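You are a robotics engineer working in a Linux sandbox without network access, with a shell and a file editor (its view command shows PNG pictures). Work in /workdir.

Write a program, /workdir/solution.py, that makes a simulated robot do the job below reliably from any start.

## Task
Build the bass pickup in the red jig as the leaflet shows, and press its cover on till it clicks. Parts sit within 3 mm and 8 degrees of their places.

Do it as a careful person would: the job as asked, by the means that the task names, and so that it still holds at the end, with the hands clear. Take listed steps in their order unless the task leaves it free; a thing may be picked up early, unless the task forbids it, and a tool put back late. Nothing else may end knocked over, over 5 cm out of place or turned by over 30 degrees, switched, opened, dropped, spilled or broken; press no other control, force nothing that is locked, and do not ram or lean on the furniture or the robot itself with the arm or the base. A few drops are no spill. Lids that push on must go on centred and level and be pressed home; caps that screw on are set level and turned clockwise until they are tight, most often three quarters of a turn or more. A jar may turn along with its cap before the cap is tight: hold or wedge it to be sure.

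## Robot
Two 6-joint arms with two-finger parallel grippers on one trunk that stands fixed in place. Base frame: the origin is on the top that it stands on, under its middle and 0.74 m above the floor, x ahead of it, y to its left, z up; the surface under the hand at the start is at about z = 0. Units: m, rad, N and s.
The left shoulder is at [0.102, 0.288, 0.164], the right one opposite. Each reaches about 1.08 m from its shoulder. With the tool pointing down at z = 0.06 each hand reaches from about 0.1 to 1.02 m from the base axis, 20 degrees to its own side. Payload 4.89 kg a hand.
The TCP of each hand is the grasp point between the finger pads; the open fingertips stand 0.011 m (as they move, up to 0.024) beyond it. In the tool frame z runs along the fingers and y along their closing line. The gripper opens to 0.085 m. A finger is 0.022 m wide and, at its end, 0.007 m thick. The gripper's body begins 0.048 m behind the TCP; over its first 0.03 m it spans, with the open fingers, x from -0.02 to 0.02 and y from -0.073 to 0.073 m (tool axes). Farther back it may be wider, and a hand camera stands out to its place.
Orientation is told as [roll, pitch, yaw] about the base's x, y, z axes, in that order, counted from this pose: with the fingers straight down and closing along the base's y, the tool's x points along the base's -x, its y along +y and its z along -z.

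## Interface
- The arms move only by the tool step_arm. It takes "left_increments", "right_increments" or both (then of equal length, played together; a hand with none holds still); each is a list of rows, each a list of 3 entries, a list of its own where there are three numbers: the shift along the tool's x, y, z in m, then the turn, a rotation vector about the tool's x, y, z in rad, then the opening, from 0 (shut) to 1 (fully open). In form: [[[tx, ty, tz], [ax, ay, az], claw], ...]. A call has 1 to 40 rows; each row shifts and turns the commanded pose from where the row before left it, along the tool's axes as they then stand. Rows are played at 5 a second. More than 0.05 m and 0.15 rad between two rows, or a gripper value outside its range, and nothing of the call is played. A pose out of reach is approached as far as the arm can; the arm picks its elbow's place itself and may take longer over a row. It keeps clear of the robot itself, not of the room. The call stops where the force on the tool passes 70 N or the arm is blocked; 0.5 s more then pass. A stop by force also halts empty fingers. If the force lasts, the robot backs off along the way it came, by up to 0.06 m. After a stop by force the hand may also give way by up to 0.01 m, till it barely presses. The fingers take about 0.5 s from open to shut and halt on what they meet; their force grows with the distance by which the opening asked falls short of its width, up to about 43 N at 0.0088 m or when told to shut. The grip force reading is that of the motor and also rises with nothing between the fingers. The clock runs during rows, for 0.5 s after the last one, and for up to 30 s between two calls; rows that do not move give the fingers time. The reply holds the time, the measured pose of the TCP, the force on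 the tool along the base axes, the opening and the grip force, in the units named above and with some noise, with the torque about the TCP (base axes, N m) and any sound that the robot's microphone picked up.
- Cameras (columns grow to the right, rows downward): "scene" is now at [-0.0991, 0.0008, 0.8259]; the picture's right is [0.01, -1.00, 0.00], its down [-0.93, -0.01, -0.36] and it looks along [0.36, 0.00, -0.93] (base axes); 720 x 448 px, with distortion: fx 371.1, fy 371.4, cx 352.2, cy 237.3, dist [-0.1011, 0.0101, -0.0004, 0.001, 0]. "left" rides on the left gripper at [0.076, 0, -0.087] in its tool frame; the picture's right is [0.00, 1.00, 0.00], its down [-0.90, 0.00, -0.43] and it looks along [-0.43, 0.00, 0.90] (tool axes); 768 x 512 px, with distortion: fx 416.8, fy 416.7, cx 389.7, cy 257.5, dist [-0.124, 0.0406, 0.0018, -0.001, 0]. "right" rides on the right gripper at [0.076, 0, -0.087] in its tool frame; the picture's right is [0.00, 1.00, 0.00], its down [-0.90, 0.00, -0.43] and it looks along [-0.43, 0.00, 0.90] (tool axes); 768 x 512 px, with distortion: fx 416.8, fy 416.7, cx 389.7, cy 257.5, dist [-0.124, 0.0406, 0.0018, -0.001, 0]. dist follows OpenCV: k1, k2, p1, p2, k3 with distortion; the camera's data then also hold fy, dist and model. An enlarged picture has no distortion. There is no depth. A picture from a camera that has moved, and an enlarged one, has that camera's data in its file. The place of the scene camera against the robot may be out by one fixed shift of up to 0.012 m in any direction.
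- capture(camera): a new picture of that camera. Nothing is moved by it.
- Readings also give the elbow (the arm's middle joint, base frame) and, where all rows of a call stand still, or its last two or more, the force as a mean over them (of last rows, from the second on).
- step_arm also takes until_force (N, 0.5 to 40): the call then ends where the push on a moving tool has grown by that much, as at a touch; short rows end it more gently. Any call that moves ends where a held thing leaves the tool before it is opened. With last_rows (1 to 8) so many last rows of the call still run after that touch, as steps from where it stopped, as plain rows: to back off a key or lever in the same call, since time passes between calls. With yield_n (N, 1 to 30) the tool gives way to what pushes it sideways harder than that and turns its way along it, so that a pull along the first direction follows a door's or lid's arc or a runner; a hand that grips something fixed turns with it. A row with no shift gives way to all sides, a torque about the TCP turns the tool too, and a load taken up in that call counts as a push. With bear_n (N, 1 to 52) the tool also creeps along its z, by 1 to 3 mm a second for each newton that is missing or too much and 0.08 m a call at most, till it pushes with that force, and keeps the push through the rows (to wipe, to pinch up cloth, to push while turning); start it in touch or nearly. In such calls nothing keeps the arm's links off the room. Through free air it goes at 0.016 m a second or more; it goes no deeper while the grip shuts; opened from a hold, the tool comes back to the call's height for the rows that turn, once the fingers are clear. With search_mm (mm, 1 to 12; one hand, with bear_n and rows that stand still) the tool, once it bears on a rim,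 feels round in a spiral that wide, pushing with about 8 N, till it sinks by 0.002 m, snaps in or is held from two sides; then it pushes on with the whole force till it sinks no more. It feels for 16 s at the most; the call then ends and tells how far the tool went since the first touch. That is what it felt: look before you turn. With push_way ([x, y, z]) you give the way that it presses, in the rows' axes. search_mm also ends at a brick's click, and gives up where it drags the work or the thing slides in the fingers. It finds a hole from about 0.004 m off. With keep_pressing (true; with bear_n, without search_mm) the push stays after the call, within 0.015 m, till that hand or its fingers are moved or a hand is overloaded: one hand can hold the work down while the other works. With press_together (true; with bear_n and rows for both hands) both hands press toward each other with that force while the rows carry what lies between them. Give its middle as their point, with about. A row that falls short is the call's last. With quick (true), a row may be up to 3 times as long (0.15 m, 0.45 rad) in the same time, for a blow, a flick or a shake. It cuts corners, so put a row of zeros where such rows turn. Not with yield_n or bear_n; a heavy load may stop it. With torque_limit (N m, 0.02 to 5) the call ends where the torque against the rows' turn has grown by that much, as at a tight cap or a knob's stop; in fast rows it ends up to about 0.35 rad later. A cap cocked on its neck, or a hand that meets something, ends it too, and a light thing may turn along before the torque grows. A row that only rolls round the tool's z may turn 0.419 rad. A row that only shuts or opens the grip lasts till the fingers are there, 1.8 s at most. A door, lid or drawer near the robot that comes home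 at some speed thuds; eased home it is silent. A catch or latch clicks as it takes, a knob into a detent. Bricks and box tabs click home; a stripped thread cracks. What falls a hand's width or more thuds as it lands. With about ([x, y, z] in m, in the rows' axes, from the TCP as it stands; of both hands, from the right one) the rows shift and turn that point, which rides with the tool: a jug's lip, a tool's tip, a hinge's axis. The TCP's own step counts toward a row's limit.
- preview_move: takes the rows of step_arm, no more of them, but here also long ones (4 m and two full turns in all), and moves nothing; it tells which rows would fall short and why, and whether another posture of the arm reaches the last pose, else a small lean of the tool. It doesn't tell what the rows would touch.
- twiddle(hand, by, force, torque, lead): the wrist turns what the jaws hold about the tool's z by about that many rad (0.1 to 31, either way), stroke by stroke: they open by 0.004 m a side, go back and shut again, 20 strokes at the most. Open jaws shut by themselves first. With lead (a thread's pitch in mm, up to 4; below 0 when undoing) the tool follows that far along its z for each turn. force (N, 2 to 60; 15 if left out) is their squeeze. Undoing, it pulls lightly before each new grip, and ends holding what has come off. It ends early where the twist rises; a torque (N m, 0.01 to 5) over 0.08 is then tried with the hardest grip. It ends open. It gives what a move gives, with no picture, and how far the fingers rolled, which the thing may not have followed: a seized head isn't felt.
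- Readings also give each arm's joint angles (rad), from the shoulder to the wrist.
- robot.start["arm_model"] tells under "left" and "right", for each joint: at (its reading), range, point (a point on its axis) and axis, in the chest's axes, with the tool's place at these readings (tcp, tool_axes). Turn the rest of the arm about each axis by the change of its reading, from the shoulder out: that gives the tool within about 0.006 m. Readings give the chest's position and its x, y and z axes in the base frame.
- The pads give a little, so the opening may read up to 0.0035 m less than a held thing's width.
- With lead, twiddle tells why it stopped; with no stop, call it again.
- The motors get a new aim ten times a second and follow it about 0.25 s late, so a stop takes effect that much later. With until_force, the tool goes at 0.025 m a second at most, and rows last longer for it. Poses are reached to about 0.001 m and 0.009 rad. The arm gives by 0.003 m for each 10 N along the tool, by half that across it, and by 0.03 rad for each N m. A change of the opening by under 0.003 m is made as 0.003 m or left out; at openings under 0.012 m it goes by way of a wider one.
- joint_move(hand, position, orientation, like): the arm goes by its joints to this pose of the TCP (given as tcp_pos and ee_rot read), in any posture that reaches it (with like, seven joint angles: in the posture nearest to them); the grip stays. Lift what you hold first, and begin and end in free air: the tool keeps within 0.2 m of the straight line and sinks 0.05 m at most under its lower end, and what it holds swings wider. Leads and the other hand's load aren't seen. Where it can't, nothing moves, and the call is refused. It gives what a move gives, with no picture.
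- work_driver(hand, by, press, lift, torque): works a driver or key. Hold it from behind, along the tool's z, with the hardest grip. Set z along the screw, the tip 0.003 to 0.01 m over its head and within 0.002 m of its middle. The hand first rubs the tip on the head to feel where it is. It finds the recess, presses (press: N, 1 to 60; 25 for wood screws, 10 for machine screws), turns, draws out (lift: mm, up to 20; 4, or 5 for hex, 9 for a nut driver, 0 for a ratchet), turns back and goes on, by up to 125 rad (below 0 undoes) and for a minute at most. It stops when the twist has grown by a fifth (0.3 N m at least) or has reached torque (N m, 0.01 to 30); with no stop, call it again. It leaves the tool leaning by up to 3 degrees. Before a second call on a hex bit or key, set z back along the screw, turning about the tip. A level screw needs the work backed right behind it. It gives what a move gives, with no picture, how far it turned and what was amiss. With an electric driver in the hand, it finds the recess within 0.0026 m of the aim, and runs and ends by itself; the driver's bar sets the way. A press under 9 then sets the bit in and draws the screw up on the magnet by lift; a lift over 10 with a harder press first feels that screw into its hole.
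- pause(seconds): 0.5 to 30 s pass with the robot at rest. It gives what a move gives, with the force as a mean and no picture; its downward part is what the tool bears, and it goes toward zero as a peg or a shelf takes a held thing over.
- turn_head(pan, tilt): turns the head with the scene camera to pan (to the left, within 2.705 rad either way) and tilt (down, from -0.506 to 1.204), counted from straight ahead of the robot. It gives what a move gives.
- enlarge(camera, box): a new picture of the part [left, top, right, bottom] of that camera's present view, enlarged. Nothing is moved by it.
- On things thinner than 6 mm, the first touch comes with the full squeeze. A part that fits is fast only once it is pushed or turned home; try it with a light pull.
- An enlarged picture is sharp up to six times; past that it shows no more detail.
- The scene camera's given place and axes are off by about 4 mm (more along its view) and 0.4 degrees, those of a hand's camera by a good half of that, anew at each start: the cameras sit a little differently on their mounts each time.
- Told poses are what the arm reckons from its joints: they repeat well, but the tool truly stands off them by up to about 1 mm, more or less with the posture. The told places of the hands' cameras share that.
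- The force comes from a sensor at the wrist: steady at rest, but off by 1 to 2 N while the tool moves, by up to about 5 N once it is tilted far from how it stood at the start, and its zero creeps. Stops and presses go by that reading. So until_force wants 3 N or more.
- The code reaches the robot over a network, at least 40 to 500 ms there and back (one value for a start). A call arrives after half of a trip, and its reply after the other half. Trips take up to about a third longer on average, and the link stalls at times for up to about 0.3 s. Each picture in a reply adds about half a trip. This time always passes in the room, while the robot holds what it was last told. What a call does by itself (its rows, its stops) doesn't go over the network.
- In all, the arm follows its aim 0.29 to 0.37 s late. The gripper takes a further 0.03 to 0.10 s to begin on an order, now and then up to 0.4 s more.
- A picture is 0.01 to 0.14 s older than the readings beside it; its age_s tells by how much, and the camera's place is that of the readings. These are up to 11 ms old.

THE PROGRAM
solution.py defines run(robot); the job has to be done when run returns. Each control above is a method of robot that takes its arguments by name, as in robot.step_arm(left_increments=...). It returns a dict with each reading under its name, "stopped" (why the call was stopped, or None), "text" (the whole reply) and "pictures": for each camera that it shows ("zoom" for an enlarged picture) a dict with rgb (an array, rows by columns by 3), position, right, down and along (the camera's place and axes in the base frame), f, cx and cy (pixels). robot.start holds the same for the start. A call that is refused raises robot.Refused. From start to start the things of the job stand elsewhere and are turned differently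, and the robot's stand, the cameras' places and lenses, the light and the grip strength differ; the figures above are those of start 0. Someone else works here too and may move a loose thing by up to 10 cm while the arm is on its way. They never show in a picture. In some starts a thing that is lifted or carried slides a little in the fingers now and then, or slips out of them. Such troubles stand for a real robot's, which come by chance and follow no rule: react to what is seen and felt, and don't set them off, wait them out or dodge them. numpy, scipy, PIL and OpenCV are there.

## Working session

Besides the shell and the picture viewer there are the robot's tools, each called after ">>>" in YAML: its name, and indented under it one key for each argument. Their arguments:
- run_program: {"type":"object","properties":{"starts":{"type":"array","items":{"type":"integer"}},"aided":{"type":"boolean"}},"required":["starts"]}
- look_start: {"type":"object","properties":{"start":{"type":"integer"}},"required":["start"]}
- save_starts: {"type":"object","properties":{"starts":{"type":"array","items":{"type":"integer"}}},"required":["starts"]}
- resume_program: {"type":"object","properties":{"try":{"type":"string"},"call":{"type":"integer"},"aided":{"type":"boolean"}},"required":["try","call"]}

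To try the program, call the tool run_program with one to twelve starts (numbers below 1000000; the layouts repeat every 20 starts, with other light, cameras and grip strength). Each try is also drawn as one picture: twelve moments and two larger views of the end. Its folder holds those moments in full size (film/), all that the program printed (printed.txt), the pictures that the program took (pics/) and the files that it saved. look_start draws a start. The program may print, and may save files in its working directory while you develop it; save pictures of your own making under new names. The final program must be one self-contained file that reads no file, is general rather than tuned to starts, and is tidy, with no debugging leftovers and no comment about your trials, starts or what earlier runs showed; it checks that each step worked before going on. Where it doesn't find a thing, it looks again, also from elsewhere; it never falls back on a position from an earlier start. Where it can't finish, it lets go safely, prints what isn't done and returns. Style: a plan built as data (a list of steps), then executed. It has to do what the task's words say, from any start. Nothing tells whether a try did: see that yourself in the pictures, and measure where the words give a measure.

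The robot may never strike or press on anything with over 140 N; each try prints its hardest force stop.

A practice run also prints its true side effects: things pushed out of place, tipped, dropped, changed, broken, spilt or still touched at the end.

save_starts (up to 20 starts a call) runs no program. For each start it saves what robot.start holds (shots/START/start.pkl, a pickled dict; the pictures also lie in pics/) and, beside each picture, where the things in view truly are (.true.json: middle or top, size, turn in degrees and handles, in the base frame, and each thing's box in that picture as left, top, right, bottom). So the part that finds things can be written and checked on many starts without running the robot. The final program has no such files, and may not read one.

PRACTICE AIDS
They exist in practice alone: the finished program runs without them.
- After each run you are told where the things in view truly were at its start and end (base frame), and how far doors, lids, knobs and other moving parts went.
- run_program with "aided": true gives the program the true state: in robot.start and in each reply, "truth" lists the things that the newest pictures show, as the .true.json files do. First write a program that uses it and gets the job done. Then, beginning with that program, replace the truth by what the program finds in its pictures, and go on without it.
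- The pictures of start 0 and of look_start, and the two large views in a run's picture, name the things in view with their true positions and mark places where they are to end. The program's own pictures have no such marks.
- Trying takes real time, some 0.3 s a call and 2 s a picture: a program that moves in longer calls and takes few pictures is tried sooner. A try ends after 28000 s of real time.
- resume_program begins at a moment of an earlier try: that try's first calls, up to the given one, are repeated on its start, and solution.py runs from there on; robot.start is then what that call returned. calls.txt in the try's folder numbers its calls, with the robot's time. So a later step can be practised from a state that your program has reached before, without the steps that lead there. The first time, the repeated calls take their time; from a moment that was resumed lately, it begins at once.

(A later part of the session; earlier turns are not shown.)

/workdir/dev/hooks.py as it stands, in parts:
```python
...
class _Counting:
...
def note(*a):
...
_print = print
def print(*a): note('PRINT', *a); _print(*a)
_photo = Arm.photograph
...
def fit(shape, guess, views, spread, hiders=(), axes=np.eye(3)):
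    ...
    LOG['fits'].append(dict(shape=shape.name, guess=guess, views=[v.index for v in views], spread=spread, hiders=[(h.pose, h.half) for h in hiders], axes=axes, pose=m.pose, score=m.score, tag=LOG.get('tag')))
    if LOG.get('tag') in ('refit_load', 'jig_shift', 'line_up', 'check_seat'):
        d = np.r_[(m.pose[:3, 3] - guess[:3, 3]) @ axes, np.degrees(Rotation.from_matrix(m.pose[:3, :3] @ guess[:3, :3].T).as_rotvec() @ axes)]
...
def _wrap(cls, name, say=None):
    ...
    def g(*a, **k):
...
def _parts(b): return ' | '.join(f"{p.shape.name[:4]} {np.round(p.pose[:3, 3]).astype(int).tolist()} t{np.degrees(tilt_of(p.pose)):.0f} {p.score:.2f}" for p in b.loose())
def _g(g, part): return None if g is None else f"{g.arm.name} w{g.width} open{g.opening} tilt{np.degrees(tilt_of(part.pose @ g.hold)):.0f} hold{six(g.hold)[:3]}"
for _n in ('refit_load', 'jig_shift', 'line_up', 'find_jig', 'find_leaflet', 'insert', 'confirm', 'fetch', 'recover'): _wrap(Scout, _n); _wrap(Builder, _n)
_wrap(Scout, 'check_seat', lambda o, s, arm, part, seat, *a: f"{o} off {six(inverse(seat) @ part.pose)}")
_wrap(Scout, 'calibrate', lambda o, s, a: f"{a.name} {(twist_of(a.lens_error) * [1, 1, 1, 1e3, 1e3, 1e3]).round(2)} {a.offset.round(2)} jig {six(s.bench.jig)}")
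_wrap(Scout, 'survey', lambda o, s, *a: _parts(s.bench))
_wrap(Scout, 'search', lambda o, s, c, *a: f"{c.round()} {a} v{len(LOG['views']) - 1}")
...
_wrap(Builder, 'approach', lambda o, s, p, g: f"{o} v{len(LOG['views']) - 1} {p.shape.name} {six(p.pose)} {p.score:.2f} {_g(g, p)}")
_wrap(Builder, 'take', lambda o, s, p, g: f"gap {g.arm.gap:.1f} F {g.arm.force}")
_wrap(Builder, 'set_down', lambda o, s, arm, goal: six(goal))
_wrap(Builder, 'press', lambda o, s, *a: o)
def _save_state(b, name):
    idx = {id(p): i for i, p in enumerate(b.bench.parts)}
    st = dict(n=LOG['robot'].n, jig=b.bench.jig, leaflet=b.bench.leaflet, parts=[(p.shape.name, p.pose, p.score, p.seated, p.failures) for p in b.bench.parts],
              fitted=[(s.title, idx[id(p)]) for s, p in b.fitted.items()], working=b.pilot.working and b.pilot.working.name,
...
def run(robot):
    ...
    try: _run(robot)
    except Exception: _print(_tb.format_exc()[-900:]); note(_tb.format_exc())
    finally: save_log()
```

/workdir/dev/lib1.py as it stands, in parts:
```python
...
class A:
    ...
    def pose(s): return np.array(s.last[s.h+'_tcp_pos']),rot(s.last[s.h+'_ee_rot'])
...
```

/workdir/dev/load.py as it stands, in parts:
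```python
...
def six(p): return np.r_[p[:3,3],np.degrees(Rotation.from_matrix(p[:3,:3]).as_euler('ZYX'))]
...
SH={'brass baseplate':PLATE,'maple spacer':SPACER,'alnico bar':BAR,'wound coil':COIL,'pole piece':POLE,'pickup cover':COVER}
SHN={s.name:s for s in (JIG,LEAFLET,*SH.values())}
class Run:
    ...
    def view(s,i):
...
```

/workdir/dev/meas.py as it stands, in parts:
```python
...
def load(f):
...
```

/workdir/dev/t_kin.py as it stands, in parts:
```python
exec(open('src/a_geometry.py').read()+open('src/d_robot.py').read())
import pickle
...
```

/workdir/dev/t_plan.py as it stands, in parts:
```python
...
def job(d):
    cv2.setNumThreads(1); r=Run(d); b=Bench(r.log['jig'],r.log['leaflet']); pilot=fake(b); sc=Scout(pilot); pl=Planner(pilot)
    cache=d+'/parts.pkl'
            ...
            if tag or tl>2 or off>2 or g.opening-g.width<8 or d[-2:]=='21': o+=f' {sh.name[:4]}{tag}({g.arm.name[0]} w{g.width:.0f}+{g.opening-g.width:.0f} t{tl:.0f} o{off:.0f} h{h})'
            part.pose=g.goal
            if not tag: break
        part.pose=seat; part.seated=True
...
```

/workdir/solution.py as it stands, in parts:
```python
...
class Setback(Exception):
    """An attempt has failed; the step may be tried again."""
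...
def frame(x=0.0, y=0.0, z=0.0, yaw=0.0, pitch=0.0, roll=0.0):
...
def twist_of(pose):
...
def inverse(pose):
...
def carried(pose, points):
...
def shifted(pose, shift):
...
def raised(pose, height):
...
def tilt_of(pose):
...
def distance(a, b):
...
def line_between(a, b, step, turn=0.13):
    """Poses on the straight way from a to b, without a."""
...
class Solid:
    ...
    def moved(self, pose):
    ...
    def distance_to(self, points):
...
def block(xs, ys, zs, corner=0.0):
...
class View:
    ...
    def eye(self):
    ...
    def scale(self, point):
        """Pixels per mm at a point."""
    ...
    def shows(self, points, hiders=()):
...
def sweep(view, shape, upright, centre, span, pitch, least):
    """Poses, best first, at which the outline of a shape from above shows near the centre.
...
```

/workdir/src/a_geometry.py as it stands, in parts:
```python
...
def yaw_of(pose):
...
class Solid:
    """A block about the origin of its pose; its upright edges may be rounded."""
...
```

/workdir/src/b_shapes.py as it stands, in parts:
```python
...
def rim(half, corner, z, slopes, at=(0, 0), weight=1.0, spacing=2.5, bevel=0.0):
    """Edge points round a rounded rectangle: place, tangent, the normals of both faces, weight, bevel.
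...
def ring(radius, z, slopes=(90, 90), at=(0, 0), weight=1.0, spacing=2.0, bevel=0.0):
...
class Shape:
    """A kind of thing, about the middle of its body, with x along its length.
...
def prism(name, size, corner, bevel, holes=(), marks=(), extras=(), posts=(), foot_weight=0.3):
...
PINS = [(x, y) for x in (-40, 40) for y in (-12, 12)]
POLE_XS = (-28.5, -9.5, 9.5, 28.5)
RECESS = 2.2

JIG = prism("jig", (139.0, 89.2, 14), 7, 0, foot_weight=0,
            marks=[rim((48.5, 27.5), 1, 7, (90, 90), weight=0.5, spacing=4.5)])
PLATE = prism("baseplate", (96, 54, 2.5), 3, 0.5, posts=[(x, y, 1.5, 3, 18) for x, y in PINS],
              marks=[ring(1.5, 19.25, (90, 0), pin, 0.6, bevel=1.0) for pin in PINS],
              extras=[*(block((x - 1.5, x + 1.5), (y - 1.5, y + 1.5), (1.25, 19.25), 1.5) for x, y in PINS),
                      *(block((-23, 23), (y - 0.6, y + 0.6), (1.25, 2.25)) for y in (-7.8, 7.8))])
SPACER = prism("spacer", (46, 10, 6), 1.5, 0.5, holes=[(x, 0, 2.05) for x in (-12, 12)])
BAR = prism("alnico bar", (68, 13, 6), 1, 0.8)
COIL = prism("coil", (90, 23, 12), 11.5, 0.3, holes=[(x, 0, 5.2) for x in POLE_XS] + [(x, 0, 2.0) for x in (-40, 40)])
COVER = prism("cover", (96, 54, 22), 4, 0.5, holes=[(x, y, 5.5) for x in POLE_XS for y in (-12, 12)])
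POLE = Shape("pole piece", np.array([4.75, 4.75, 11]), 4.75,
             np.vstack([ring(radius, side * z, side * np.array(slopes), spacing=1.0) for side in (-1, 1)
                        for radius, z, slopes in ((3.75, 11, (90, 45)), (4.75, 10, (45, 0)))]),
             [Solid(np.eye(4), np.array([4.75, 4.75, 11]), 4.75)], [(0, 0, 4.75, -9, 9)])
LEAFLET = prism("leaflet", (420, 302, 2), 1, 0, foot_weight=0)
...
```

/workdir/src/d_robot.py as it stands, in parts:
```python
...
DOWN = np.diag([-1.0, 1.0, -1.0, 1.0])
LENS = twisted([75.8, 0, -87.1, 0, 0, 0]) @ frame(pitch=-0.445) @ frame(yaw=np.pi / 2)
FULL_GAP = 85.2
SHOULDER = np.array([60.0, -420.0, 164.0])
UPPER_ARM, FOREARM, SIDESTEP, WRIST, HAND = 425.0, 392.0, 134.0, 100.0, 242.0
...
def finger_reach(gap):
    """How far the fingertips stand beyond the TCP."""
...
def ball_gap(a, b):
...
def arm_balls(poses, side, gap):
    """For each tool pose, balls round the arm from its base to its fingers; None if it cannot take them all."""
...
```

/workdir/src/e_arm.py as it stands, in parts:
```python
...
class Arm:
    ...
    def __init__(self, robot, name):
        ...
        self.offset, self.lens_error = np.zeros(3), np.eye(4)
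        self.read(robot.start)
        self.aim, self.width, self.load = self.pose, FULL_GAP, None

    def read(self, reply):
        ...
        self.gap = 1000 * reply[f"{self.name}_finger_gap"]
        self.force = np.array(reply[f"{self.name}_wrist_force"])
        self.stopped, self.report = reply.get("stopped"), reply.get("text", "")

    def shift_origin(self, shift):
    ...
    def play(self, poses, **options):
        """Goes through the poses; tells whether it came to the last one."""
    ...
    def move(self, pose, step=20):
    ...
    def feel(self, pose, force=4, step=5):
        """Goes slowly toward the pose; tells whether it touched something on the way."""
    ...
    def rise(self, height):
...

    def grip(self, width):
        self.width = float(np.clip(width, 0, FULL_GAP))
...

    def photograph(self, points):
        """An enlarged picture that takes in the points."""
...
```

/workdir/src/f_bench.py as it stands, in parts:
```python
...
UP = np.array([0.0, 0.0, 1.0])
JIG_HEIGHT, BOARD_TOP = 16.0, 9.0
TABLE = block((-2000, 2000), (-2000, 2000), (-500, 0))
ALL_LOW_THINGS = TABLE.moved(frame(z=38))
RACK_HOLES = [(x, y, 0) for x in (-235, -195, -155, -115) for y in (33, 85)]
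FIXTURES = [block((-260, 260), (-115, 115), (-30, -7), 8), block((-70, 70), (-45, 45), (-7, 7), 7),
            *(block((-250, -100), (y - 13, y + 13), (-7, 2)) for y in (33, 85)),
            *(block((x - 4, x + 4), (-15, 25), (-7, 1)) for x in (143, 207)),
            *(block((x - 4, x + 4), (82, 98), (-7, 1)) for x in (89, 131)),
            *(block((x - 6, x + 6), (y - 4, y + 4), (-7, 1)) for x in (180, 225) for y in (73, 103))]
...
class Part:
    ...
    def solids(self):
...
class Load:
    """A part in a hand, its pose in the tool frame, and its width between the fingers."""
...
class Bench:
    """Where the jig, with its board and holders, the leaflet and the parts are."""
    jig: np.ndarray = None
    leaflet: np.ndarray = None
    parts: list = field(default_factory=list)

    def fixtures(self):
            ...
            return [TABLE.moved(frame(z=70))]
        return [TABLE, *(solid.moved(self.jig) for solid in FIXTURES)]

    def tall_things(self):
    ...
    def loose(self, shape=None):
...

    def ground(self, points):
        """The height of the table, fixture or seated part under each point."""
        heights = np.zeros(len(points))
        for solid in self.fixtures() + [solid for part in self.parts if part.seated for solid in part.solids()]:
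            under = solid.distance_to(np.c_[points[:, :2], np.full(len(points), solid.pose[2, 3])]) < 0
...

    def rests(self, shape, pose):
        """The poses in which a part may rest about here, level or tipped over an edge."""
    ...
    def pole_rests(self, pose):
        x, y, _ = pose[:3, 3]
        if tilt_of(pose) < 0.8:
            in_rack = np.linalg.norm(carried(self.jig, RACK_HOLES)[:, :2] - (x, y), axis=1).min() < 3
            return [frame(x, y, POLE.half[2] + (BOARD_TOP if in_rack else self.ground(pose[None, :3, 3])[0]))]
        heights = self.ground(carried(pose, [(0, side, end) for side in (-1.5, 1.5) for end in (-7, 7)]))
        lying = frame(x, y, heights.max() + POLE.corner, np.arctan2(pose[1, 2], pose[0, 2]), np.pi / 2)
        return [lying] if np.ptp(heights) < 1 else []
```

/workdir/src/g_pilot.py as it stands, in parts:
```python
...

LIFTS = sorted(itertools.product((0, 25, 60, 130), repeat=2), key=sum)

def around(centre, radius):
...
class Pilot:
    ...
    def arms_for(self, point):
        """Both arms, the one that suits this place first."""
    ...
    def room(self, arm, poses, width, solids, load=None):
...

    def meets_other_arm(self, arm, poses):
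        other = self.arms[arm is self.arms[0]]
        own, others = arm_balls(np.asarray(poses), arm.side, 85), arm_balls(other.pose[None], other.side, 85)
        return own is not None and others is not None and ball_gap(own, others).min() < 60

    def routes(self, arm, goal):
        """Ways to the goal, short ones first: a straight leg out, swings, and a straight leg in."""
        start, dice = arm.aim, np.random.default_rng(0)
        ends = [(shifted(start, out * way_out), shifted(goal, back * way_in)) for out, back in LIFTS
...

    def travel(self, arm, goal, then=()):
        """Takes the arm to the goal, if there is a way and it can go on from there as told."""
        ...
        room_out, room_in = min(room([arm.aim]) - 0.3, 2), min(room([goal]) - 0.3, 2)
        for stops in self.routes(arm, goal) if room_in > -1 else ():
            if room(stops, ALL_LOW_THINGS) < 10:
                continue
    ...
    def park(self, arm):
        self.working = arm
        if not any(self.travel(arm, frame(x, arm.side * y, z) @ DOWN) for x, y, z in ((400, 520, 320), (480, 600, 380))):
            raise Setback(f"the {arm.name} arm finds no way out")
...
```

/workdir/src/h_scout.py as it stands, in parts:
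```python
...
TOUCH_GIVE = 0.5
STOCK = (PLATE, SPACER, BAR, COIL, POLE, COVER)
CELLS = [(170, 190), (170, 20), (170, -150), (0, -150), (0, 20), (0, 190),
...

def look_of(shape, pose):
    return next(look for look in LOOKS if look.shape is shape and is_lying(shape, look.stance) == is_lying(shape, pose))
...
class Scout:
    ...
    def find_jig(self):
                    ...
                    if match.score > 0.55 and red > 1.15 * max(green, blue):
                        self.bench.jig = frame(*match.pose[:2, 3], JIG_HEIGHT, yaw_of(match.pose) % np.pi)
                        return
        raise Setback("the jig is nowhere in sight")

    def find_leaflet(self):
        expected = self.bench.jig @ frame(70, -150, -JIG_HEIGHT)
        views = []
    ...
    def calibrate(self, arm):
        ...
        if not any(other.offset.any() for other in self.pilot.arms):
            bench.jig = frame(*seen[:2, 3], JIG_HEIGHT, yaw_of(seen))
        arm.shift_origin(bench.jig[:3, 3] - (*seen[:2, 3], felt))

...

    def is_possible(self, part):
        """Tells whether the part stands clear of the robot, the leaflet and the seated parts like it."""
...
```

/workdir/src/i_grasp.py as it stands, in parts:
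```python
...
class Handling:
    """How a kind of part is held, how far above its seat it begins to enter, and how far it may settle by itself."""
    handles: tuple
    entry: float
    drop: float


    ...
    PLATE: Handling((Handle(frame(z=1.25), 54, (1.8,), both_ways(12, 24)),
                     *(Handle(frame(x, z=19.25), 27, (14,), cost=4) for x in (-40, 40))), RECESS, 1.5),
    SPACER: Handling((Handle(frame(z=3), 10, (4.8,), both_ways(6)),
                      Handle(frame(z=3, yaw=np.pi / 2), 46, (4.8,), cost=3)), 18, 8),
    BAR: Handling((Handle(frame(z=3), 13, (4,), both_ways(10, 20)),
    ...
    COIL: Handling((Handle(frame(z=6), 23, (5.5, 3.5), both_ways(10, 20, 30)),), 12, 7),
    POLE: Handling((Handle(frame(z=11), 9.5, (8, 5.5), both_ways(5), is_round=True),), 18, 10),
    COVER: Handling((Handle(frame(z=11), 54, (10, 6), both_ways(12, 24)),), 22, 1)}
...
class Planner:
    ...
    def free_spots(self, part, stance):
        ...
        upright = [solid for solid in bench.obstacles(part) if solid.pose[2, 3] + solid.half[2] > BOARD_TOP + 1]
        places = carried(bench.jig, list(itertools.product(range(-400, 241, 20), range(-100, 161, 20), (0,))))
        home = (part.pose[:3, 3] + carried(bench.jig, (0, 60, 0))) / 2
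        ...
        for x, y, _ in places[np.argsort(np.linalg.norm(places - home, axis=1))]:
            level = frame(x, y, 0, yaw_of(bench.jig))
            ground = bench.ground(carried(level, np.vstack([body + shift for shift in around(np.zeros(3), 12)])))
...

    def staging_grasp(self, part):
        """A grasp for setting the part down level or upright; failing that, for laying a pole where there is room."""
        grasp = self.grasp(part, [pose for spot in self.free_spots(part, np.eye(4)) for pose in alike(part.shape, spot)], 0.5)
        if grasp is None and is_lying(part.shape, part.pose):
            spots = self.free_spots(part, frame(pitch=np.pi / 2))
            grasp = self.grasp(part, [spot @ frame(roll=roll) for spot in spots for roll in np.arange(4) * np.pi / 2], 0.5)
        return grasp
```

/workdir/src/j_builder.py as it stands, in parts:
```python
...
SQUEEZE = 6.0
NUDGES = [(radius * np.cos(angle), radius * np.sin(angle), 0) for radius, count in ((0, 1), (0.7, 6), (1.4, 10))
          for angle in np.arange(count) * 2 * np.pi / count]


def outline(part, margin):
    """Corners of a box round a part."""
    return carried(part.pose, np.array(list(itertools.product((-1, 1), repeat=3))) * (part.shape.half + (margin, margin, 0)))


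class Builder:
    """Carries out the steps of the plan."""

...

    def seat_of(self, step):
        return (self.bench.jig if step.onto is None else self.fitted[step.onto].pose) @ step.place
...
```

View /workdir/dev/m.png

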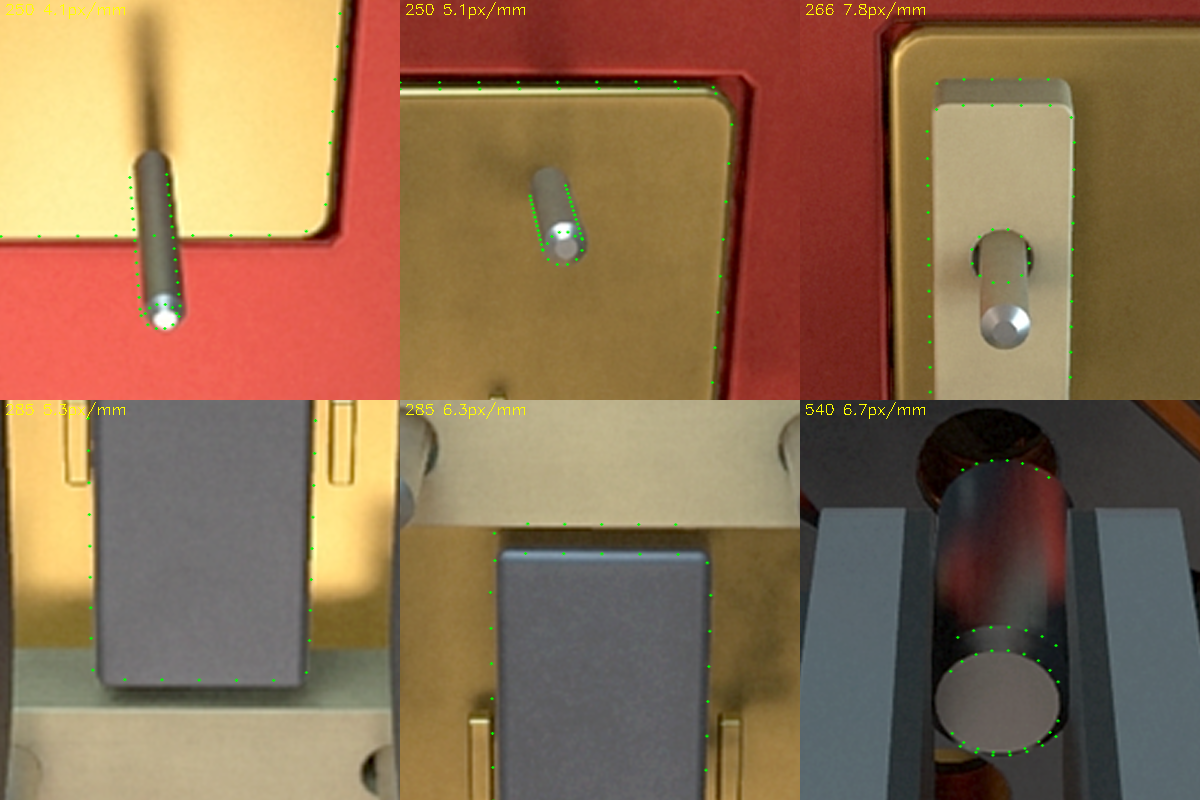

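```bash
cd /workdir; python3 - <<'E'
def sub(f,a,b):
    s=open(f).read(); assert s.count(a)==1,(f,a,s.count(a)); open(f,'w').write(s.replace(a,b))
f='src/b_shapes.py'
sub(f,'''marks=[ring(1.5, 19.25, (90, 0), pin, 0.6, bevel=1.0) for pin in PINS],''','''marks=[ring(radius, z, slopes, pin, 0.5) for pin in PINS for radius, z, slopes in ((0.8, 19.25, (90, 45)), (1.5, 18.55, (45, 0)))],''')
sub(f,'(96, 54, 2.5), 3, 0.5','(96, 54, 2.5), 3, 0.6')
sub(f,'(46, 10, 6), 1.5, 0.5','(46, 10, 6), 1, 0.2')
sub(f,'(68, 13, 6), 1, 0.8','(68, 13, 6), 1, 0.6')
sub(f,'rim((48.5, 27.5), 1','rim((49, 28), 1')
E
cat > dev/t_bias.py <<'E'
exec(open('/workdir/dev/load.py').read())
import collections
PINS_ONLY=Shape('pins',PLATE.half,3,PLATE.rims[np.abs(PLATE.rims[:,2])>5],PLATE.solids,PLATE.posts)
out=collections.defaultdict(list)
for d in sys.argv[1:]:
    r=Run(d)
    for i,f in enumerate(r.log['fits']):
        if f['tag'] not in ('refit_load','check_seat','line_up','jig_shift'): continue
        V=[r.view(k) for k in f['views']]; H=[Solid(p,h) for p,h in f['hiders']]; sh=SHN[f['shape']]
        for s in (sh,PINS_ONLY) if sh is PLATE and f['tag']!='refit_load' else (sh,):
            m=fit(s,f['guess'],V,f['spread'],H,f['axes']); ax=V[0].meta['tool'][:3,:3]
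            e=np.r_[(m.pose[:3,3]-f['guess'][:3,3])@ax,np.degrees(Rotation.from_matrix(m.pose[:3,:3]@f['guess'][:3,:3].T).as_rotvec()@ax),m.score,f['score']]
            out[f['tag'],s.name,f['spread'][0]].append(e)
for k in sorted(out):
    a=np.array(out[k]); print(k,len(a),a.mean(0),a.std(0)[:3])
E
export OMP_NUM_THREADS=1; python3 dev/t_bias.py runs/015_start1 runs/015_start9
```

```text
('check_seat', 'alnico bar', 0.5) 2 [-0.67  0.22  0.92 -0.    0.31  0.14  0.88  0.84] [0.37 0.48 0.82]
('check_seat', 'baseplate', 0.5) 2 [-0.85 -0.37  1.86  0.21 -0.24 -0.27  0.76  0.84] [0.01 0.1  0.33]
('check_seat', 'coil', 0.5) 3 [ 0.11  0.45 -0.82  0.05 -0.04  0.2   0.8   0.8 ] [0.04 0.28 0.87]
('check_seat', 'pins', 0.5) 2 [-0.67 -0.24  1.69 -0.01  0.   -0.26  0.74  0.84] [0.13 0.1  0.21]
('check_seat', 'pole piece', 0.5) 5 [-0.3  -0.5  -0.9  -0.12  0.13  0.    0.85  0.85] [0.16 0.34 0.4 ]
('check_seat', 'spacer', 0.5) 4 [-0.32  0.06 -0.27 -0.   -0.09  0.05  0.75  0.76] [0.24 0.42 0.45]
('jig_shift', 'jig', 0.8) 32 [-0.38 -0.23  0.21  0.02  0.04 -0.04  0.88  0.89] [0.24 0.23 0.22]
('line_up', 'baseplate', 0.3) 9 [-0.29 -0.   -0.02 -0.    0.    0.08  0.72  0.78] [0.29 0.3  0.02]
('line_up', 'coil', 0.3) 5 [-0.51 -0.46 -0.02  0.    0.   -0.1   0.83  0.82] [0.36 0.21 0.03]
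('line_up', 'pins', 0.3) 9 [-0.24  0.13 -0.01 -0.    0.    0.07  0.62  0.78] [0.15 0.35 0.02]
('refit_load', 'alnico bar', 0.4) 2 [-0.24  0.1  -0.03 -0.   -0.01  0.19  0.87  0.84] [0.05 0.15 0.11]
('refit_load', 'alnico bar', 2.5) 2 [-1.33 -0.    2.09 -0.01 -1.97  0.11  0.9   0.91] [0.52 0.05 0.46]
('refit_load', 'baseplate', 0.4) 2 [-0.56  0.07 -0.15 -0.03 -0.41  0.04  0.75  0.79] [0.25 0.1  0.12]
('refit_load', 'baseplate', 2.5) 2 [-0.6   0.06 -0.15 -0.03 -0.45  0.03  0.76  0.81] [0.19 0.11 0.26]
('refit_load', 'coil', 0.4) 3 [-0.03  0.21  0.01  0.04 -0.06  0.    0.83  0.84] [0.4  0.2  0.23]
('refit_load', 'coil', 2.5) 3 [-0.13  0.2   0.17  0.04 -0.18  0.01  0.83  0.84] [0.17 0.18 0.67]
('refit_load', 'pole piece', 0.4) 5 [ 0.05 -0.12  0.04 -0.07  0.1   0.    0.81  0.81] [0.37 0.18 0.14]
('refit_load', 'pole piece', 2.5) 5 [-0.38 -0.13  0.72 -0.07  0.42  0.    0.82  0.82] [0.3  0.19 0.52]
('refit_load', 'spacer', 0.4) 4 [-0.39  0.05 -0.2   0.   -0.36  0.02  0.77  0.77] [0.21 0.21 0.05]
('refit_load', 'spacer', 2.5) 4 [-0.94  0.05  0.57  0.   -1.09  0.03  0.79  0.8 ] [0.56 0.23 0.58]
```

```bash
cd /workdir; export OMP_NUM_THREADS=1; cat > /tmp/j.py <<'E'
exec(open('/workdir/dev/load.py').read())
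for d in ('runs/015_start9','runs/015_start1'):
    r=Run(d)
    for i,f in enumerate(r.log['fits']):
        if f['tag']=='jig_shift':
            m=r.log['views'][f['views'][0]]; print(m['n'],m['arm'][0],'%4.0f'%np.degrees(yaw_of(m['tool'])),(six(f['pose'])-six(f['guess']))[:4],end=' ; ')
    print()
E
python3 /tmp/j.py; ls runs/015_start9; python3 -c "
import json
for t in json.load(open('/workdir/shots/1/pics/000_scene.true.json')) if 0 else []: print(t)
"; ls shots/1 shots/1/pics; python3 - <<'E'
import json,glob
for f in glob.glob('/workdir/shots/9/pics/*scene*.true.json'):
    d=json.load(open(f)); d=d if isinstance(d,list) else d.get('things',d)
    for t in d:
        if 'jig' in t['name'] or 'board' in t['name'] or 'cover' in t['name']: print(t)
E
```

```text
117 l  -90 [ 0.02 -0.07 -0.14  0.02] ; 123 l  -90 [ 0.12 -0.01 -0.05  0.02] ; 146 l    0 [ 0.15  0.09 -0.29  0.04] ; 165 l    0 [ 0.08  0.27 -0.26  0.06] ; 184 l  180 [ 0.24 -0.75  0.01 -0.02] ; 191 l  180 [ 0.44 -0.69 -0.09 -0.01] ; 211 l  -90 [ 0.41  0.06 -0.1  -0.01] ; 218 l  -90 [ 0.35 -0.15  0.19  0.01] ; 237 l  -90 [ 0.3  -0.41 -0.01  0.02] ; 244 l  -90 [ 0.16 -0.28  0.09  0.03] ; 263 l  -90 [ 0.48 -0.31 -0.01  0.  ] ; 270 l  -90 [ 0.35 -0.26  0.22  0.  ] ; 338 r -135 [ 0.96  0.04 -0.44 -0.  ] ; 345 r -135 [ 0.8  -0.03 -0.31  0.03] ; 369 r -120 [ 0.94  0.3  -0.31 -0.01] ; 376 r -120 [ 0.9   0.13 -0.38 -0.01] ; 423 r -120 [ 0.28 -0.14  0.14  0.06] ; 430 r -120 [ 0.27 -0.32  0.03  0.05] ; 470 r  -90 [0.27 0.12 0.29 0.  ] ; 477 r  -90 [ 0.44 -0.05  0.1  -0.  ] ; 510 r -150 [ 0.51 -0.37 -0.17  0.01] ; 517 r -150 [ 0.78 -0.41  0.18  0.01] ; 
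114 l  -90 [ 0.09  0.13 -0.36  0.07] ; 120 l  -90 [ 0.02  0.03 -0.12  0.06] ; 139 l -180 [-0.01  0.14 -0.17  0.07] ; 146 l -180 [ 0.02  0.26 -0.29  0.07] ; 165 l  180 [ 0.14 -0.35 -0.47  0.04] ; 172 l  180 [-0.03 -0.34 -0.21  0.06] ; 192 l  -90 [ 0.18 -0.11 -0.33  0.05] ; 199 l  -90 [ 0.08 -0.32 -0.13  0.06] ; 218 l  -90 [-0.04 -0.04 -0.34  0.08] ; 225 l  -90 [-0.05 -0.29 -0.1   0.11] ; 
calls.txt
film
film.png
log.pkl
notes.txt
pics
printed.txt
solution.py
shots/1:
pics
start.pkl

shots/1/pics:
000_left.json
000_left.png
000_left.true.json
000_right.json
000_right.png
000_right.true.json
000_scene.json
000_scene.png
000_scene.true.json
{'name': 'pickup cover', 'centre': [0.412, 0.215, 0.02], 'size': [0.096, 0.054, 0.022], 'yaw': -90.0, 'tilt': 0, 'foot_top_z': [0.009, 0.031], 'box': [320, 174, 358, 202]}
{'name': 'pickup jig', 'centre': [0.33, 0.04, 0.016], 'size': [0.14, 0.09, 0.014], 'yaw': -90.0, 'tilt': 0, 'foot_top_z': [0.009, 0.023], 'box': [363, 208, 423, 253]}
{'name': 'pickup job board', 'centre': [0.33, 0.04, 0.009], 'size': [0.52, 0.23, 0.018], 'yaw': -90.0, 'tilt': 0, 'foot_top_z': [0.0, 0.018], 'box': [287, 174, 496, 299]}
```

```bash
cd /workdir; python3 - <<'E'
def sub(f,a,b):
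    s=open(f).read(); assert s.count(a)==1,(f,a,s.count(a)); open(f,'w').write(s.replace(a,b))
def cut(f,a,b,new):
    s=open(f).read(); i=s.index(a); j=len(s) if b is None else s.index(b,i); open(f,'w').write(s[:i]+new+s[j:])
f='src/b_shapes.py'
sub(f,'RECESS = 2.2','RECESS = 2.4')
sub(f,'''SPACER = prism(''','''PLATE_PINS = Shape("baseplate's pins", PLATE.half, PLATE.corner, PLATE.rims[PLATE.rims[:, 2] > 5], PLATE.solids, PLATE.posts)
SPACER = prism(''')
f='src/e_arm.py'
sub(f,'''        self.read(robot.start)
''','''        self.clicks = 0
        self.read(robot.start)
''')
sub(f,'''        self.force = np.array(reply[f"{self.name}_wrist_force"])
        self.stopped, self.report = reply.get("stopped"), reply.get("text", "")
''','''        self.stopped = reply.get("stopped")
        self.clicks += "click" in reply.get("text", "")
''')
sub(f,'''    def grip(self, width):''','''    def has_load(self):
        return self.load is not None and self.gap > self.load.width - PAD_GIVE

    def grip(self, width):''')
sub('src/d_robot.py','FULL_GAP = 85.2\n','FULL_GAP, PAD_GIVE = 85.2, 3.8\n')
f='src/f_bench.py'
sub(f,'''block((-260, 260), (-115, 115), (-30, -7), 8), block((-70, 70), (-45, 45), (-7, 7), 7),
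''','''block((-260, 260), (-115, 115), (-30, -7), 8),
''')
sub(f,'''    """Where the jig, with its board and holders, the leaflet and the parts are."""
    jig: np.ndarray = None
    leaflet''','''    """Where the jig, the board with its holders, the leaflet and the parts are.

    The board's frame is that of the jig when it was first seen.
    """
    jig: np.ndarray = None
    board: np.ndarray = None
    leaflet''')
sub(f,'''        return [TABLE, *(solid.moved(self.jig) for solid in FIXTURES)]
''','''        return [TABLE, JIG.solids[0].moved(self.jig), *(solid.moved(self.board) for solid in FIXTURES)]

    def move_jig(self, pose):
        """Moves the jig, and what is seated in it, to this place and heading."""
        pose = frame(*pose[:2, 3], JIG_HEIGHT, yaw_of(pose))
        for part in self.seated():
            part.pose = pose @ inverse(self.jig) @ part.pose
        self.jig = pose
''')
sub(f,'''    def ground(self, points):''','''    def seated(self):
        return [part for part in self.parts if part.seated]

    def is_on_jig(self, part):
        return JIG.solids[0].distance_to(carried(inverse(self.jig), part.pose[:3, 3]) * (1, 1, 0)) < 0

    def ground(self, points):''')
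sub(f,"[solid for part in self.parts if part.seated for solid in part.solids()]:","[solid for part in self.seated() for solid in part.solids()]:")
cut(f,'        if tilt_of(pose) < 0.8:','        heights = self.ground(carried(pose, [(0, side','''        if tilt_of(pose) < 0.8:
            holes = [carried(self.board, RACK_HOLES), *(carried(part.pose, [(along, 0, -12) for along in POLE_XS])
                                                        for part in self.seated() if part.shape is COIL)]
            floors = [z for *centre, z in np.vstack(holes) if np.hypot(*np.subtract(centre, (x, y))) < 3]
            return [frame(x, y, z + POLE.half[2]) for z in (*floors, *self.ground(pose[None, :3, 3]))]
''')
sub(f,'RACK_HOLES = [(x, y, 0)','RACK_HOLES = [(x, y, -7)')
f='src/g_pilot.py'
sub(f,'LIFTS = sorted(itertools.product((0, 25, 60, 130), repeat=2), key=sum)','''LIFTS = sorted(itertools.product((0, 12, 25, 50, 120), repeat=2), key=sum)
PARKING = [(400, 520, 320), (480, 600, 380)]''')
cut(f,'    def meets_other_arm','    def routes','''    def meets_other_arm(self, arm, poses):
        """Tells whether the arm comes near the other one, as that stands when parked."""
        other = self.arms[arm is self.arms[0]]
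        parked = frame(*np.multiply(PARKING[0], (1, other.side, 1))) @ DOWN if other is self.working else other.pose
        own, others = arm_balls(np.asarray(poses), arm.side, 85), arm_balls(parked[None], other.side, 85)
        return own is not None and others is not None and ball_gap(own, others).min() < 60

''')
sub(f,'for x, y, z in ((400, 520, 320), (480, 600, 380))):','for x, y, z in PARKING):')
sub(f,'''        for stops in self.routes(arm, goal) if room_in > -1 else ():
''','''        short_cut = line_between(arm.aim, goal, 10)
        if len(short_cut) < 8 and room(short_cut) > max(min(room_out, room_in), 0):
            return arm.move(goal, 10)
        for stops in self.routes(arm, goal) if room_in > -1 else ():
''')
f='src/h_scout.py'
sub(f,'''                        self.bench.jig = frame(*match.pose[:2, 3], JIG_HEIGHT, yaw_of(match.pose) % np.pi)
                        return
''','''                        return self.bench.move_jig(frame(*match.pose[:3, 3], yaw_of(match.pose) % np.pi))
''')
sub(f,"expected = self.bench.jig @ frame(70","expected = self.bench.board @ frame(70")
sub(f,'''            bench.jig = frame(*seen[:2, 3], JIG_HEIGHT, yaw_of(seen))
''','''            bench.jig = bench.board = frame(*seen[:2, 3], JIG_HEIGHT, yaw_of(seen))
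''')
sub('src/f_bench.py','''        self.jig = pose
''','''        self.jig, self.board = pose, pose if self.board is None else self.board
''')
cut(f,'    def is_possible',None,'''    def is_possible(self, part, view):
        """Tells whether the part stands clear of the robot and the leaflet, and is not a seated one seen again."""
        x, y, _ = centre = part.pose[:3, 3]
        tops = [carried(other.pose, other.shape.half * UP) for other in (part, *self.bench.seated()) if other.shape is part.shape]
        pixels = view.pixels(np.array(tops))
        return (np.hypot(x - SHOULDER[0], abs(y) + SHOULDER[1]) > 85
                and all(solid.distance_to(centre) > 3 for solid in self.bench.tall_things())
                and (np.linalg.norm(pixels[1:] - pixels[0], axis=1) > 5 * view.scale(centre)).all())

    def scan(self, view, centre, span, shapes):
        """Brings the model up to date within a square about the centre."""
        bench, known, found = self.bench, self.bench.loose(), []
        for part in known:
            if np.abs(part.pose[:2, 3] - centre[:2]).max() < span and view.shows(part.pose[None, :3, 3], bench.tall_things())[0]:
                match = self.settle(part.shape, part.pose, [view], 0.8)
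                if match.score > 0.85 * look_of(part.shape, part.pose).least and has_colour(view, part.shape, match.pose):
                    part.pose, part.score = match.pose, match.score
                else:
                    bench.parts.remove(part)
        for look in (look for look in LOOKS if look.shape in shapes):
            roughs = sweep(view, look.shape, look.stance, centre * (1, 1, 0), span, look.pitch, 0.55 * look.least)
            for rough in roughs[:40 if look.shape.is_round else 6]:
                if has_colour(view, look.shape, rough.pose):
                    match = self.settle(look.shape, rough.pose, [view])
                    part = Part(look.shape, match.pose, match.score)
                    if match.score > look.least and has_colour(view, part.shape, part.pose) and self.is_possible(part, view):
                        found.append(part)
        kept = []
        for part in sorted(bench.loose() + found, key=lambda part: -part.score - 0.3 * (not part.shape.is_round) - 0.05 * (part in known)):
            if not any(overlap(part, other) for other in kept):
                part.failures = max(other.failures for other in (part, *known) if overlap(part, other))
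                kept.append(part)
        bench.parts = bench.seated() + kept

    def search(self, centre, span=95):
        """Scans a square about the centre from above, with whichever camera gets a view of it."""
        for _ in range(20):
            if min(solid.distance_to(centre) for solid in self.bench.tall_things()) < 0.45 * span:
                centre = centre + (10 * np.sign(self.bench.board[0, 3] - centre[0]), 0, 0)
        wanted = [shape for shape, count in STOCK.items() if sum(part.shape is shape for part in self.bench.seated()) < count]
        for arm in self.pilot.arms_for(centre):
            view = self.pilot.look(arm, centre, 1.2 * span, 120 + 2 * span)
            if view:
                return self.scan(view, centre, span, wanted)

    def survey(self, cells, until=lambda: False):
        """Searches the cells, which are given in the board's frame, till the condition holds."""
        for x, y in cells:
            if not until():
                self.search(carried(self.bench.board, (x, y, 0)))

    def choose(self, shape):
        """The loose part of this kind to take next; it is searched for if none is known."""
        bench = self.bench
        self.survey(CELLS + WIDER_CELLS, lambda: any(part.failures < 3 for part in bench.loose(shape)))
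        if not bench.loose(shape):
            raise Setback(f"no {shape.name} is in sight")
        return min(bench.loose(shape), key=lambda part: (part.failures - 2.5 * bench.is_on_jig(part), -part.score))

    def refit_load(self, arm, view):
        """Sees how the held part lies in the fingers; it may have slid along them or across them."""
        guess, axes = arm.pose @ arm.load.pose, arm.pose[:3, :3]
        held, *slid = (fit(arm.load.part.shape, guess, [view], (across, 0.15, along, 0.004, turn, 0.004), axes=axes)
                       for across, along, turn in ((0.4, 0.3, 0.01), (0.4, 2.5, 0.08), (2.5, 0.3, 0.08)))
        best = max(slid, key=lambda match: match.score)
        arm.load.pose = inverse(arm.pose) @ (best if best.score > held.score + 0.08 else held).pose

    def bodies(self, *but):
        return [part.solids()[0] for part in self.bench.seated() if part not in but]

    def follow_jig(self, arm, part):
        """Makes the jig's place in the model agree with what this camera sees past the part."""
        view = arm.photograph(carried(self.bench.jig, JIG.rims[:, :3] * 1.05))
        match = fit(JIG, self.bench.jig, [view], (1.2, 1.2, 0.2, 0.002, 0.002, 0.01), self.bodies() + part.solids()[:1])
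        if match.score < 0.6:
            raise Setback("the jig is not where it was")
        self.bench.move_jig(match.pose)

    def fit_on_jig(self, part, view, spread, hiders):
        """Where a part that sits level on the jig is, and how well it shows there."""
        shape = PLATE_PINS if part.shape is PLATE else part.shape
        return fit(shape, part.pose, [view], (spread, spread, 0.1, 0.001, 0.001, spread / 80), hiders)

    def line_up(self, arm, support):
        """Sees the held part and what it goes onto, a seated part or else the jig; gives the pose of that."""
        held = arm.held_part()
        self.follow_jig(arm, held)
        view = arm.photograph(np.vstack([outline(held, 8), *([] if support is None else [outline(support, 3)])]))
        self.refit_load(arm, view)
        if support is None:
            return self.bench.jig
        return self.fit_on_jig(support, view, 0.3, self.bodies(support) + arm.held_part().solids()[:1]).pose

    def is_in_seat(self, arm, part):
        """Tells whether the part shows at its place in the model, and notes just where."""
        before = inverse(self.bench.jig) @ part.pose
        self.follow_jig(arm, part)
        seat = part.pose = self.bench.jig @ before
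        match = self.fit_on_jig(part, arm.photograph(outline(part, 8)), 0.7, self.bodies())
        part.pose = frame(*match.pose[:2, 3], seat[2, 3], yaw_of(match.pose))
        return match.score > 0.4 and distance(seat, part.pose) < 2
''')
sub(f,'STOCK = (PLATE, SPACER, BAR, COIL, POLE, COVER)','STOCK = {PLATE: 1, SPACER: 2, BAR: 1, COIL: 2, POLE: 8, COVER: 1}')
sub(f,'''def look_of(shape, pose):''','''def outline(part, margin):
    """The corners of a box round a part."""
    corners = np.array(list(itertools.product((-1, 1), repeat=3))) * part.shape.half
    return np.vstack([carried(part.pose, corners) + shift for shift in around(np.zeros(3), margin)])


def look_of(shape, pose):''')
sub('src/e_arm.py','''    def grip(self, width):''','''    def held_part(self):
        return Part(self.load.part.shape, self.pose @ self.load.pose)

    def grip(self, width):''')
f='src/i_grasp.py'
sub(f,'''    """How a kind of part is held, how far above its seat it begins to enter, and how far it may settle by itself."""
    handles: tuple
    entry: float
    drop: float
''','''    """How a kind of part is held, how far above its seat it begins to enter, how far it may settle by itself,
    and how far apart the fingers are that press on it."""
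    handles: tuple
    entry: float
    drop: float
    press_gap: float = 0.0
''')
sub(f,'RECESS, 1.5),','RECESS, 2.5, 22),'); sub(f,', 18, 8),',', 18, 8, 6),')
sub(f,'Handle(frame(z=11), 9.5, (8, 5.5)','Handle(frame(z=11), 9.5, (8, 5.5, 3.2)')
sub(f,'''places = carried(bench.jig, list(''','''places = carried(bench.board, list(''')
sub(f,'level = frame(x, y, 0, yaw_of(bench.jig))','level = frame(x, y, 0, yaw_of(bench.board))')
sub(f,'''    def staging_grasp(self, part):
        """A grasp for setting the part down level or upright; failing that, for laying a pole where there is room."""
        grasp = self.grasp(part, [pose for spot in self.free_spots(part, np.eye(4)) for pose in alike(part.shape, spot)], 0.5)
        if grasp is None and is_lying(part.shape, part.pose):
            spots = self.free_spots(part, frame(pitch=np.pi / 2))
            grasp = self.grasp(part, [spot @ frame(roll=roll) for spot in spots for roll in np.arange(4) * np.pi / 2], 0.5)
        return grasp
''','''    def resting_goals(self, part):
        """Lists of poses for setting the part aside: level or upright, and for a pole also lying."""
        yield [pose for spot in self.free_spots(part, np.eye(4)) for pose in alike(part.shape, spot)]
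        if part.shape.is_round:
            spots = self.free_spots(part, frame(pitch=np.pi / 2))
            yield [spot @ frame(roll=roll) for spot in spots for roll in np.arange(4) * np.pi / 2]

    def staging_grasp(self, part):
        """A grasp for setting an awkward part straight, or at least where there is room."""
        return next(filter(None, (self.grasp(part, goals, 1) for goals in self.resting_goals(part))), None)

    def resting_goal(self, arm):
        """Where the held part can be set aside; failing that, where it came from."""
        load = arm.load
        choices = (self.best_goal(arm, load.part, inverse(load.pose), load.width, goals, 2)[1] for goals in self.resting_goals(load.part))
        return next((goal for goal in choices if goal is not None), load.part.pose)
''')
f='src/j_builder.py'
cut(f,'def outline(part','class Builder','')
sub(f,'''for angle in np.arange(count) * 2 * np.pi / count]
''','''for angle in np.arange(count) * 2 * np.pi / count]
SEATED_WITHIN = 0.9
''')
sub(f,'((0, 1), (0.7, 6), (1.4, 10))','((0, 1), (1.0, 4), (1.9, 8))')
cut(f,'    def seat_of',None,'''    def seats(self, step):
        return alike(step.shape, (self.bench.jig if step.onto is None else self.fitted[step.onto].pose) @ step.place)

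    def carry_out(self, step):
        for _ in range(8):
            try:
                arm = self.fetch(step)
                part = self.insert(step, arm)
                self.confirm(step, arm, part)
                self.fitted[step] = part
                return
            except Setback as setback:
                print(f"{step.title}: {setback}")
                self.recover()
        raise Setback("every attempt has failed")

    def fetch(self, step):
        """Brings a part to just above its seat; an awkward one is set straight first. Gives the arm that holds it."""
        handling = HANDLING[step.shape]
        for _ in range(8):
            part = self.scout.choose(step.shape)
            direct = self.planner.grasp(part, self.seats(step), handling.drop) if is_level(part) else None
            grasp = direct or self.planner.staging_grasp(part)
            if grasp is None:
                part.failures += 1
                self.scout.search(part.pose[:3, 3], 50)
            elif self.approach(part, grasp):
                self.take(part, grasp)
                if direct:
                    self.carry(grasp.arm, grasp.goal, handling.entry + 8)
                    return grasp.arm
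                self.set_down(grasp.arm, grasp.goal)
        raise Setback(f"no {step.shape.name} can be taken")

    def approach(self, part, grasp):
        """Hovers over the part and looks again; tells whether the grasp still holds good."""
        arm, before = grasp.arm, part.pose
        self.pilot.employ(arm)
        arm.grip(grasp.opening)
        if not self.pilot.travel(arm, raised(before @ grasp.hold, HOVER), [before @ grasp.hold]):
            part.failures += 1
            return False
        self.scout.scan(arm.photograph(outline(part, 30)), before[:3, 3], 35, {part.shape, POLE})
        if part not in self.bench.parts:
            self.scout.search(before[:3, 3], 125)
            return False
        change = twist_of(inverse(before) @ part.pose)
        if np.linalg.norm(change[:3]) > 4 or np.linalg.norm(change[3:]) > (0.3 if part.shape.is_round else 0.08):
            return False
        return self.planner.room_to_take(arm, part, grasp.hold, grasp.width, grasp.opening) > 0.7

    def take(self, part, grasp):
        arm, tool = grasp.arm, part.pose @ grasp.hold
        part.failures += 1
        if not arm.move(raised(tool, 20), 8) or arm.feel(raised(tool, 3)) or not arm.move(tool):
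            raise Setback(f"the fingers met something on their way to the {part.shape.name}")
        arm.grip(grasp.width - SQUEEZE)
        if not -PAD_GIVE < arm.gap - grasp.width < 1.5:
            raise Setback(f"the fingers did not close on the {part.shape.name}")
        arm.load = Load(part, inverse(grasp.hold), grasp.width)
        arm.rise(HOVER)
        self.check_load(arm)

    def check_load(self, arm):
        if not arm.has_load():
            raise Setback(f"the {arm.load.part.shape.name} slipped out")

    def carry(self, arm, goal, height):
        """Brings the held part to this height above the goal."""
        tool = goal @ inverse(arm.load.pose)
        if not self.pilot.travel(arm, raised(tool, height), [raised(tool, height - 5)]):
            raise Setback(f"there is no way to carry the {arm.load.part.shape.name}")
        self.check_load(arm)

    def let_go(self, arm, pose):
        """Opens the fingers and lifts them off the part, which comes to rest in this pose."""
        part, width = arm.load.part, arm.load.width
        part.pose, arm.load = pose, None
        arm.grip(width + LET_GO)
        arm.rise(HOVER)
        return part

    def set_down(self, arm, goal):
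        self.carry(arm, goal, 20)
        self.scout.refit_load(arm, arm.photograph(outline(arm.held_part(), 10)))
        tool = goal @ inverse(arm.load.pose)
        arm.move(raised(tool, 7), 8)
        arm.feel(raised(tool, -4), 3, 1.5)
        self.let_go(arm, next(iter(self.bench.rests(arm.load.part.shape, goal)), goal)).failures = 0

    def insert(self, step, arm):
        """Lines the held part up by sight and lowers it by touch, trying close by where it meets a rim."""
        handling, load = HANDLING[step.shape], arm.load
        seats = alike(step.shape, self.scout.line_up(arm, self.fitted.get(step.onto)) @ step.place)
        seat = max(seats, key=lambda pose: np.trace(pose[:3, :3].T @ arm.held_part().pose[:3, :3]))
        low = self.planner.release_height(arm, load.part, seat @ inverse(load.pose), load.width, handling.drop)
        if low is None:
            raise Setback(f"the {step.shape.name} has slid too far in the fingers")
        for nudge in NUDGES:
            tool = shifted(seat, nudge) @ inverse(load.pose)
            arm.move(raised(tool, handling.entry + 2.5), 4)
            met_rim = arm.feel(raised(tool, max(handling.entry - 2.5, low)), 3, 1)
            self.check_load(arm)
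            if not met_rim:
                if handling.entry - 2.5 > low:
                    arm.feel(raised(tool, low), 8, 2.5)
                return self.let_go(arm, seat)
            arm.rise(5)
        raise Setback(f"the {step.shape.name} does not enter")

    def confirm(self, step, arm, part):
        """Presses the part home, and checks by touch and by sight that it is there."""
        gap, clicks = HANDLING[part.shape].press_gap, arm.clicks
        over = part.pose @ frame(z=part.shape.half[2] + finger_reach(gap), yaw=yaw_of(inverse(part.pose) @ arm.pose @ DOWN))
        tool = frame(*part.pose[:2, 3], part.pose[2, 3] + part.shape.half[2] + finger_reach(gap), yaw_of(arm.pose @ DOWN)) @ DOWN
        arm.grip(gap)
        if not self.pilot.travel(arm, raised(tool, 24)):
            raise Setback(f"there is no way to feel the {part.shape.name}")
        height = self.height_felt(arm, tool)
        for force in (20, 35, 50) if step.clicks else (10, 20):
            if height < SEATED_WITHIN and (arm.clicks > clicks or not step.clicks):
                break
            rub = [] if step.clicks else [shifted(arm.aim, shift) for shift in around(np.zeros(3), 1.8)[[0, 4, 1, 6, 2, 7, 3, 5, 0]]]
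            arm.play([arm.aim] * 10 + rub + [arm.aim] * 5, bear_n=force)
            arm.move(raised(tool, height + 6), 4)
            height = self.height_felt(arm, tool)
        arm.move(raised(tool, HOVER), 8)
        arm.grip(2 * part.shape.half[1] + 24)
        if abs(height) > 1.5 or not self.scout.is_in_seat(arm, part):
            raise Setback(f"the {part.shape.name} is not in its seat")
        if step.clicks and arm.clicks == clicks:
            print("no click")
        part.seated = True

    def height_felt(self, arm, tool):
        """How far above this pose the tool touches something."""
        arm.feel(raised(tool, -4), 4, 2.5)
        return arm.pose[2, 3] + TOUCH_GIVE - tool[2, 3]

    def recover(self):
        """Empties the working hand, lifts it, and looks where things have got to."""
        arm = self.pilot.working or self.pilot.arms[0]
        below = carried(arm.pose, (0, 0, 25)) * (1, 1, 0) + JIG_HEIGHT * UP
        if arm.has_load():
            arm.rise(20)
            self.set_down(arm, self.planner.resting_goal(arm))
        elif arm.load is not None:
            self.bench.parts.remove(arm.load.part)
            arm.load = None
        else:
            arm.grip(arm.gap + LET_GO)
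            arm.rise(HOVER)
        self.scout.check_jig()
        self.scout.search(below, 110)


def run(robot):
    builder = Builder(robot)
    builder.prepare()
    for step in make_plan():
        builder.carry_out(step)
    builder.pilot.park(builder.pilot.working)
''')
sub(f,'''        over = part.pose @ frame(z=part.shape.half[2] + finger_reach(gap), yaw=yaw_of(inverse(part.pose) @ arm.pose @ DOWN))
''','')
sub('src/h_scout.py','''    def find_leaflet(self):''','''    def check_jig(self):
        """Looks whether the jig is still in its place, and finds it again if it is not."""
        for _ in range(2):
            centre = self.bench.jig[:3, 3]
            view = next(filter(None, (self.pilot.look(arm, centre, 90, 250) for arm in self.pilot.arms_for(centre))), None)
            match = view and fit(JIG, self.bench.jig, [view], (3, 3, 0.3, 0.002, 0.002, 0.03), self.bodies())
            if match and match.score > 0.65:
                return self.bench.move_jig(match.pose)
            self.find_jig()

    def find_leaflet(self):''')
f='dev/hooks.py'
sub(f,"('refit_load', 'jig_shift', 'line_up', 'check_seat')","('refit_load', 'follow_jig', 'line_up', 'is_in_seat', 'check_jig')")
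sub(f,"for _n in ('refit_load', 'jig_shift',","for _n in ('refit_load', 'follow_jig', 'check_jig',")
cut(f,"_wrap(Scout, 'check_seat'","_wrap(Scout, 'calibrate'","_wrap(Scout, 'is_in_seat', lambda o, *a: o)\n")
sub(f,"""_wrap(Scout, 'survey', lambda o, s, *a: _parts(s.bench))""","""_wrap(Builder, 'prepare', lambda o, s, *a: _parts(s.bench))""")
sub(f,"""f"gap {g.arm.gap:.1f} F {g.arm.force}")""","""f"gap {g.arm.gap:.1f}")""")
sub(f,"_wrap(Builder, 'press', lambda o, s, *a: o)","_wrap(Builder, 'height_felt', lambda o, s, *a: round(o, 2))")
sub(f,"jig=b.bench.jig, leaflet","jig=b.bench.jig, board=b.bench.board, leaflet")
sub(f,"_print(_tb.format_exc()[-900:])","_print(_tb.format_exc()[-300:])")
sub(f,"def print(*a): note('PRINT', *a); _print(*a)","def print(*a): note('PRINT', *a); _print(' '.join(map(str, a))[:90])")
sub('dev/load.py',"(JIG,LEAFLET,*SH.values())","(JIG,LEAFLET,PLATE_PINS,*SH.values())")
sub('dev/t_plan.py',"Bench(r.log['jig'],r.log['leaflet'])","Bench(r.log['jig'],r.log['jig'],r.log['leaflet'])")
sub('dev/t_plan.py',"part.pose=g.goal\n","part.pose=b.rests(sh,g.goal)[0] if tag else g.goal\n")
sub('dev/t_scan.py',"Bench(r.log['jig'],r.log['leaflet'])","Bench(r.log['jig'],r.log['jig'],r.log['leaflet'])")
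E
python3 dev/build.py hooks; python3 -m pyflakes solution.py 2>&1 | head
```

```text
1654 lines
python3.13: No module named pyflakes
```

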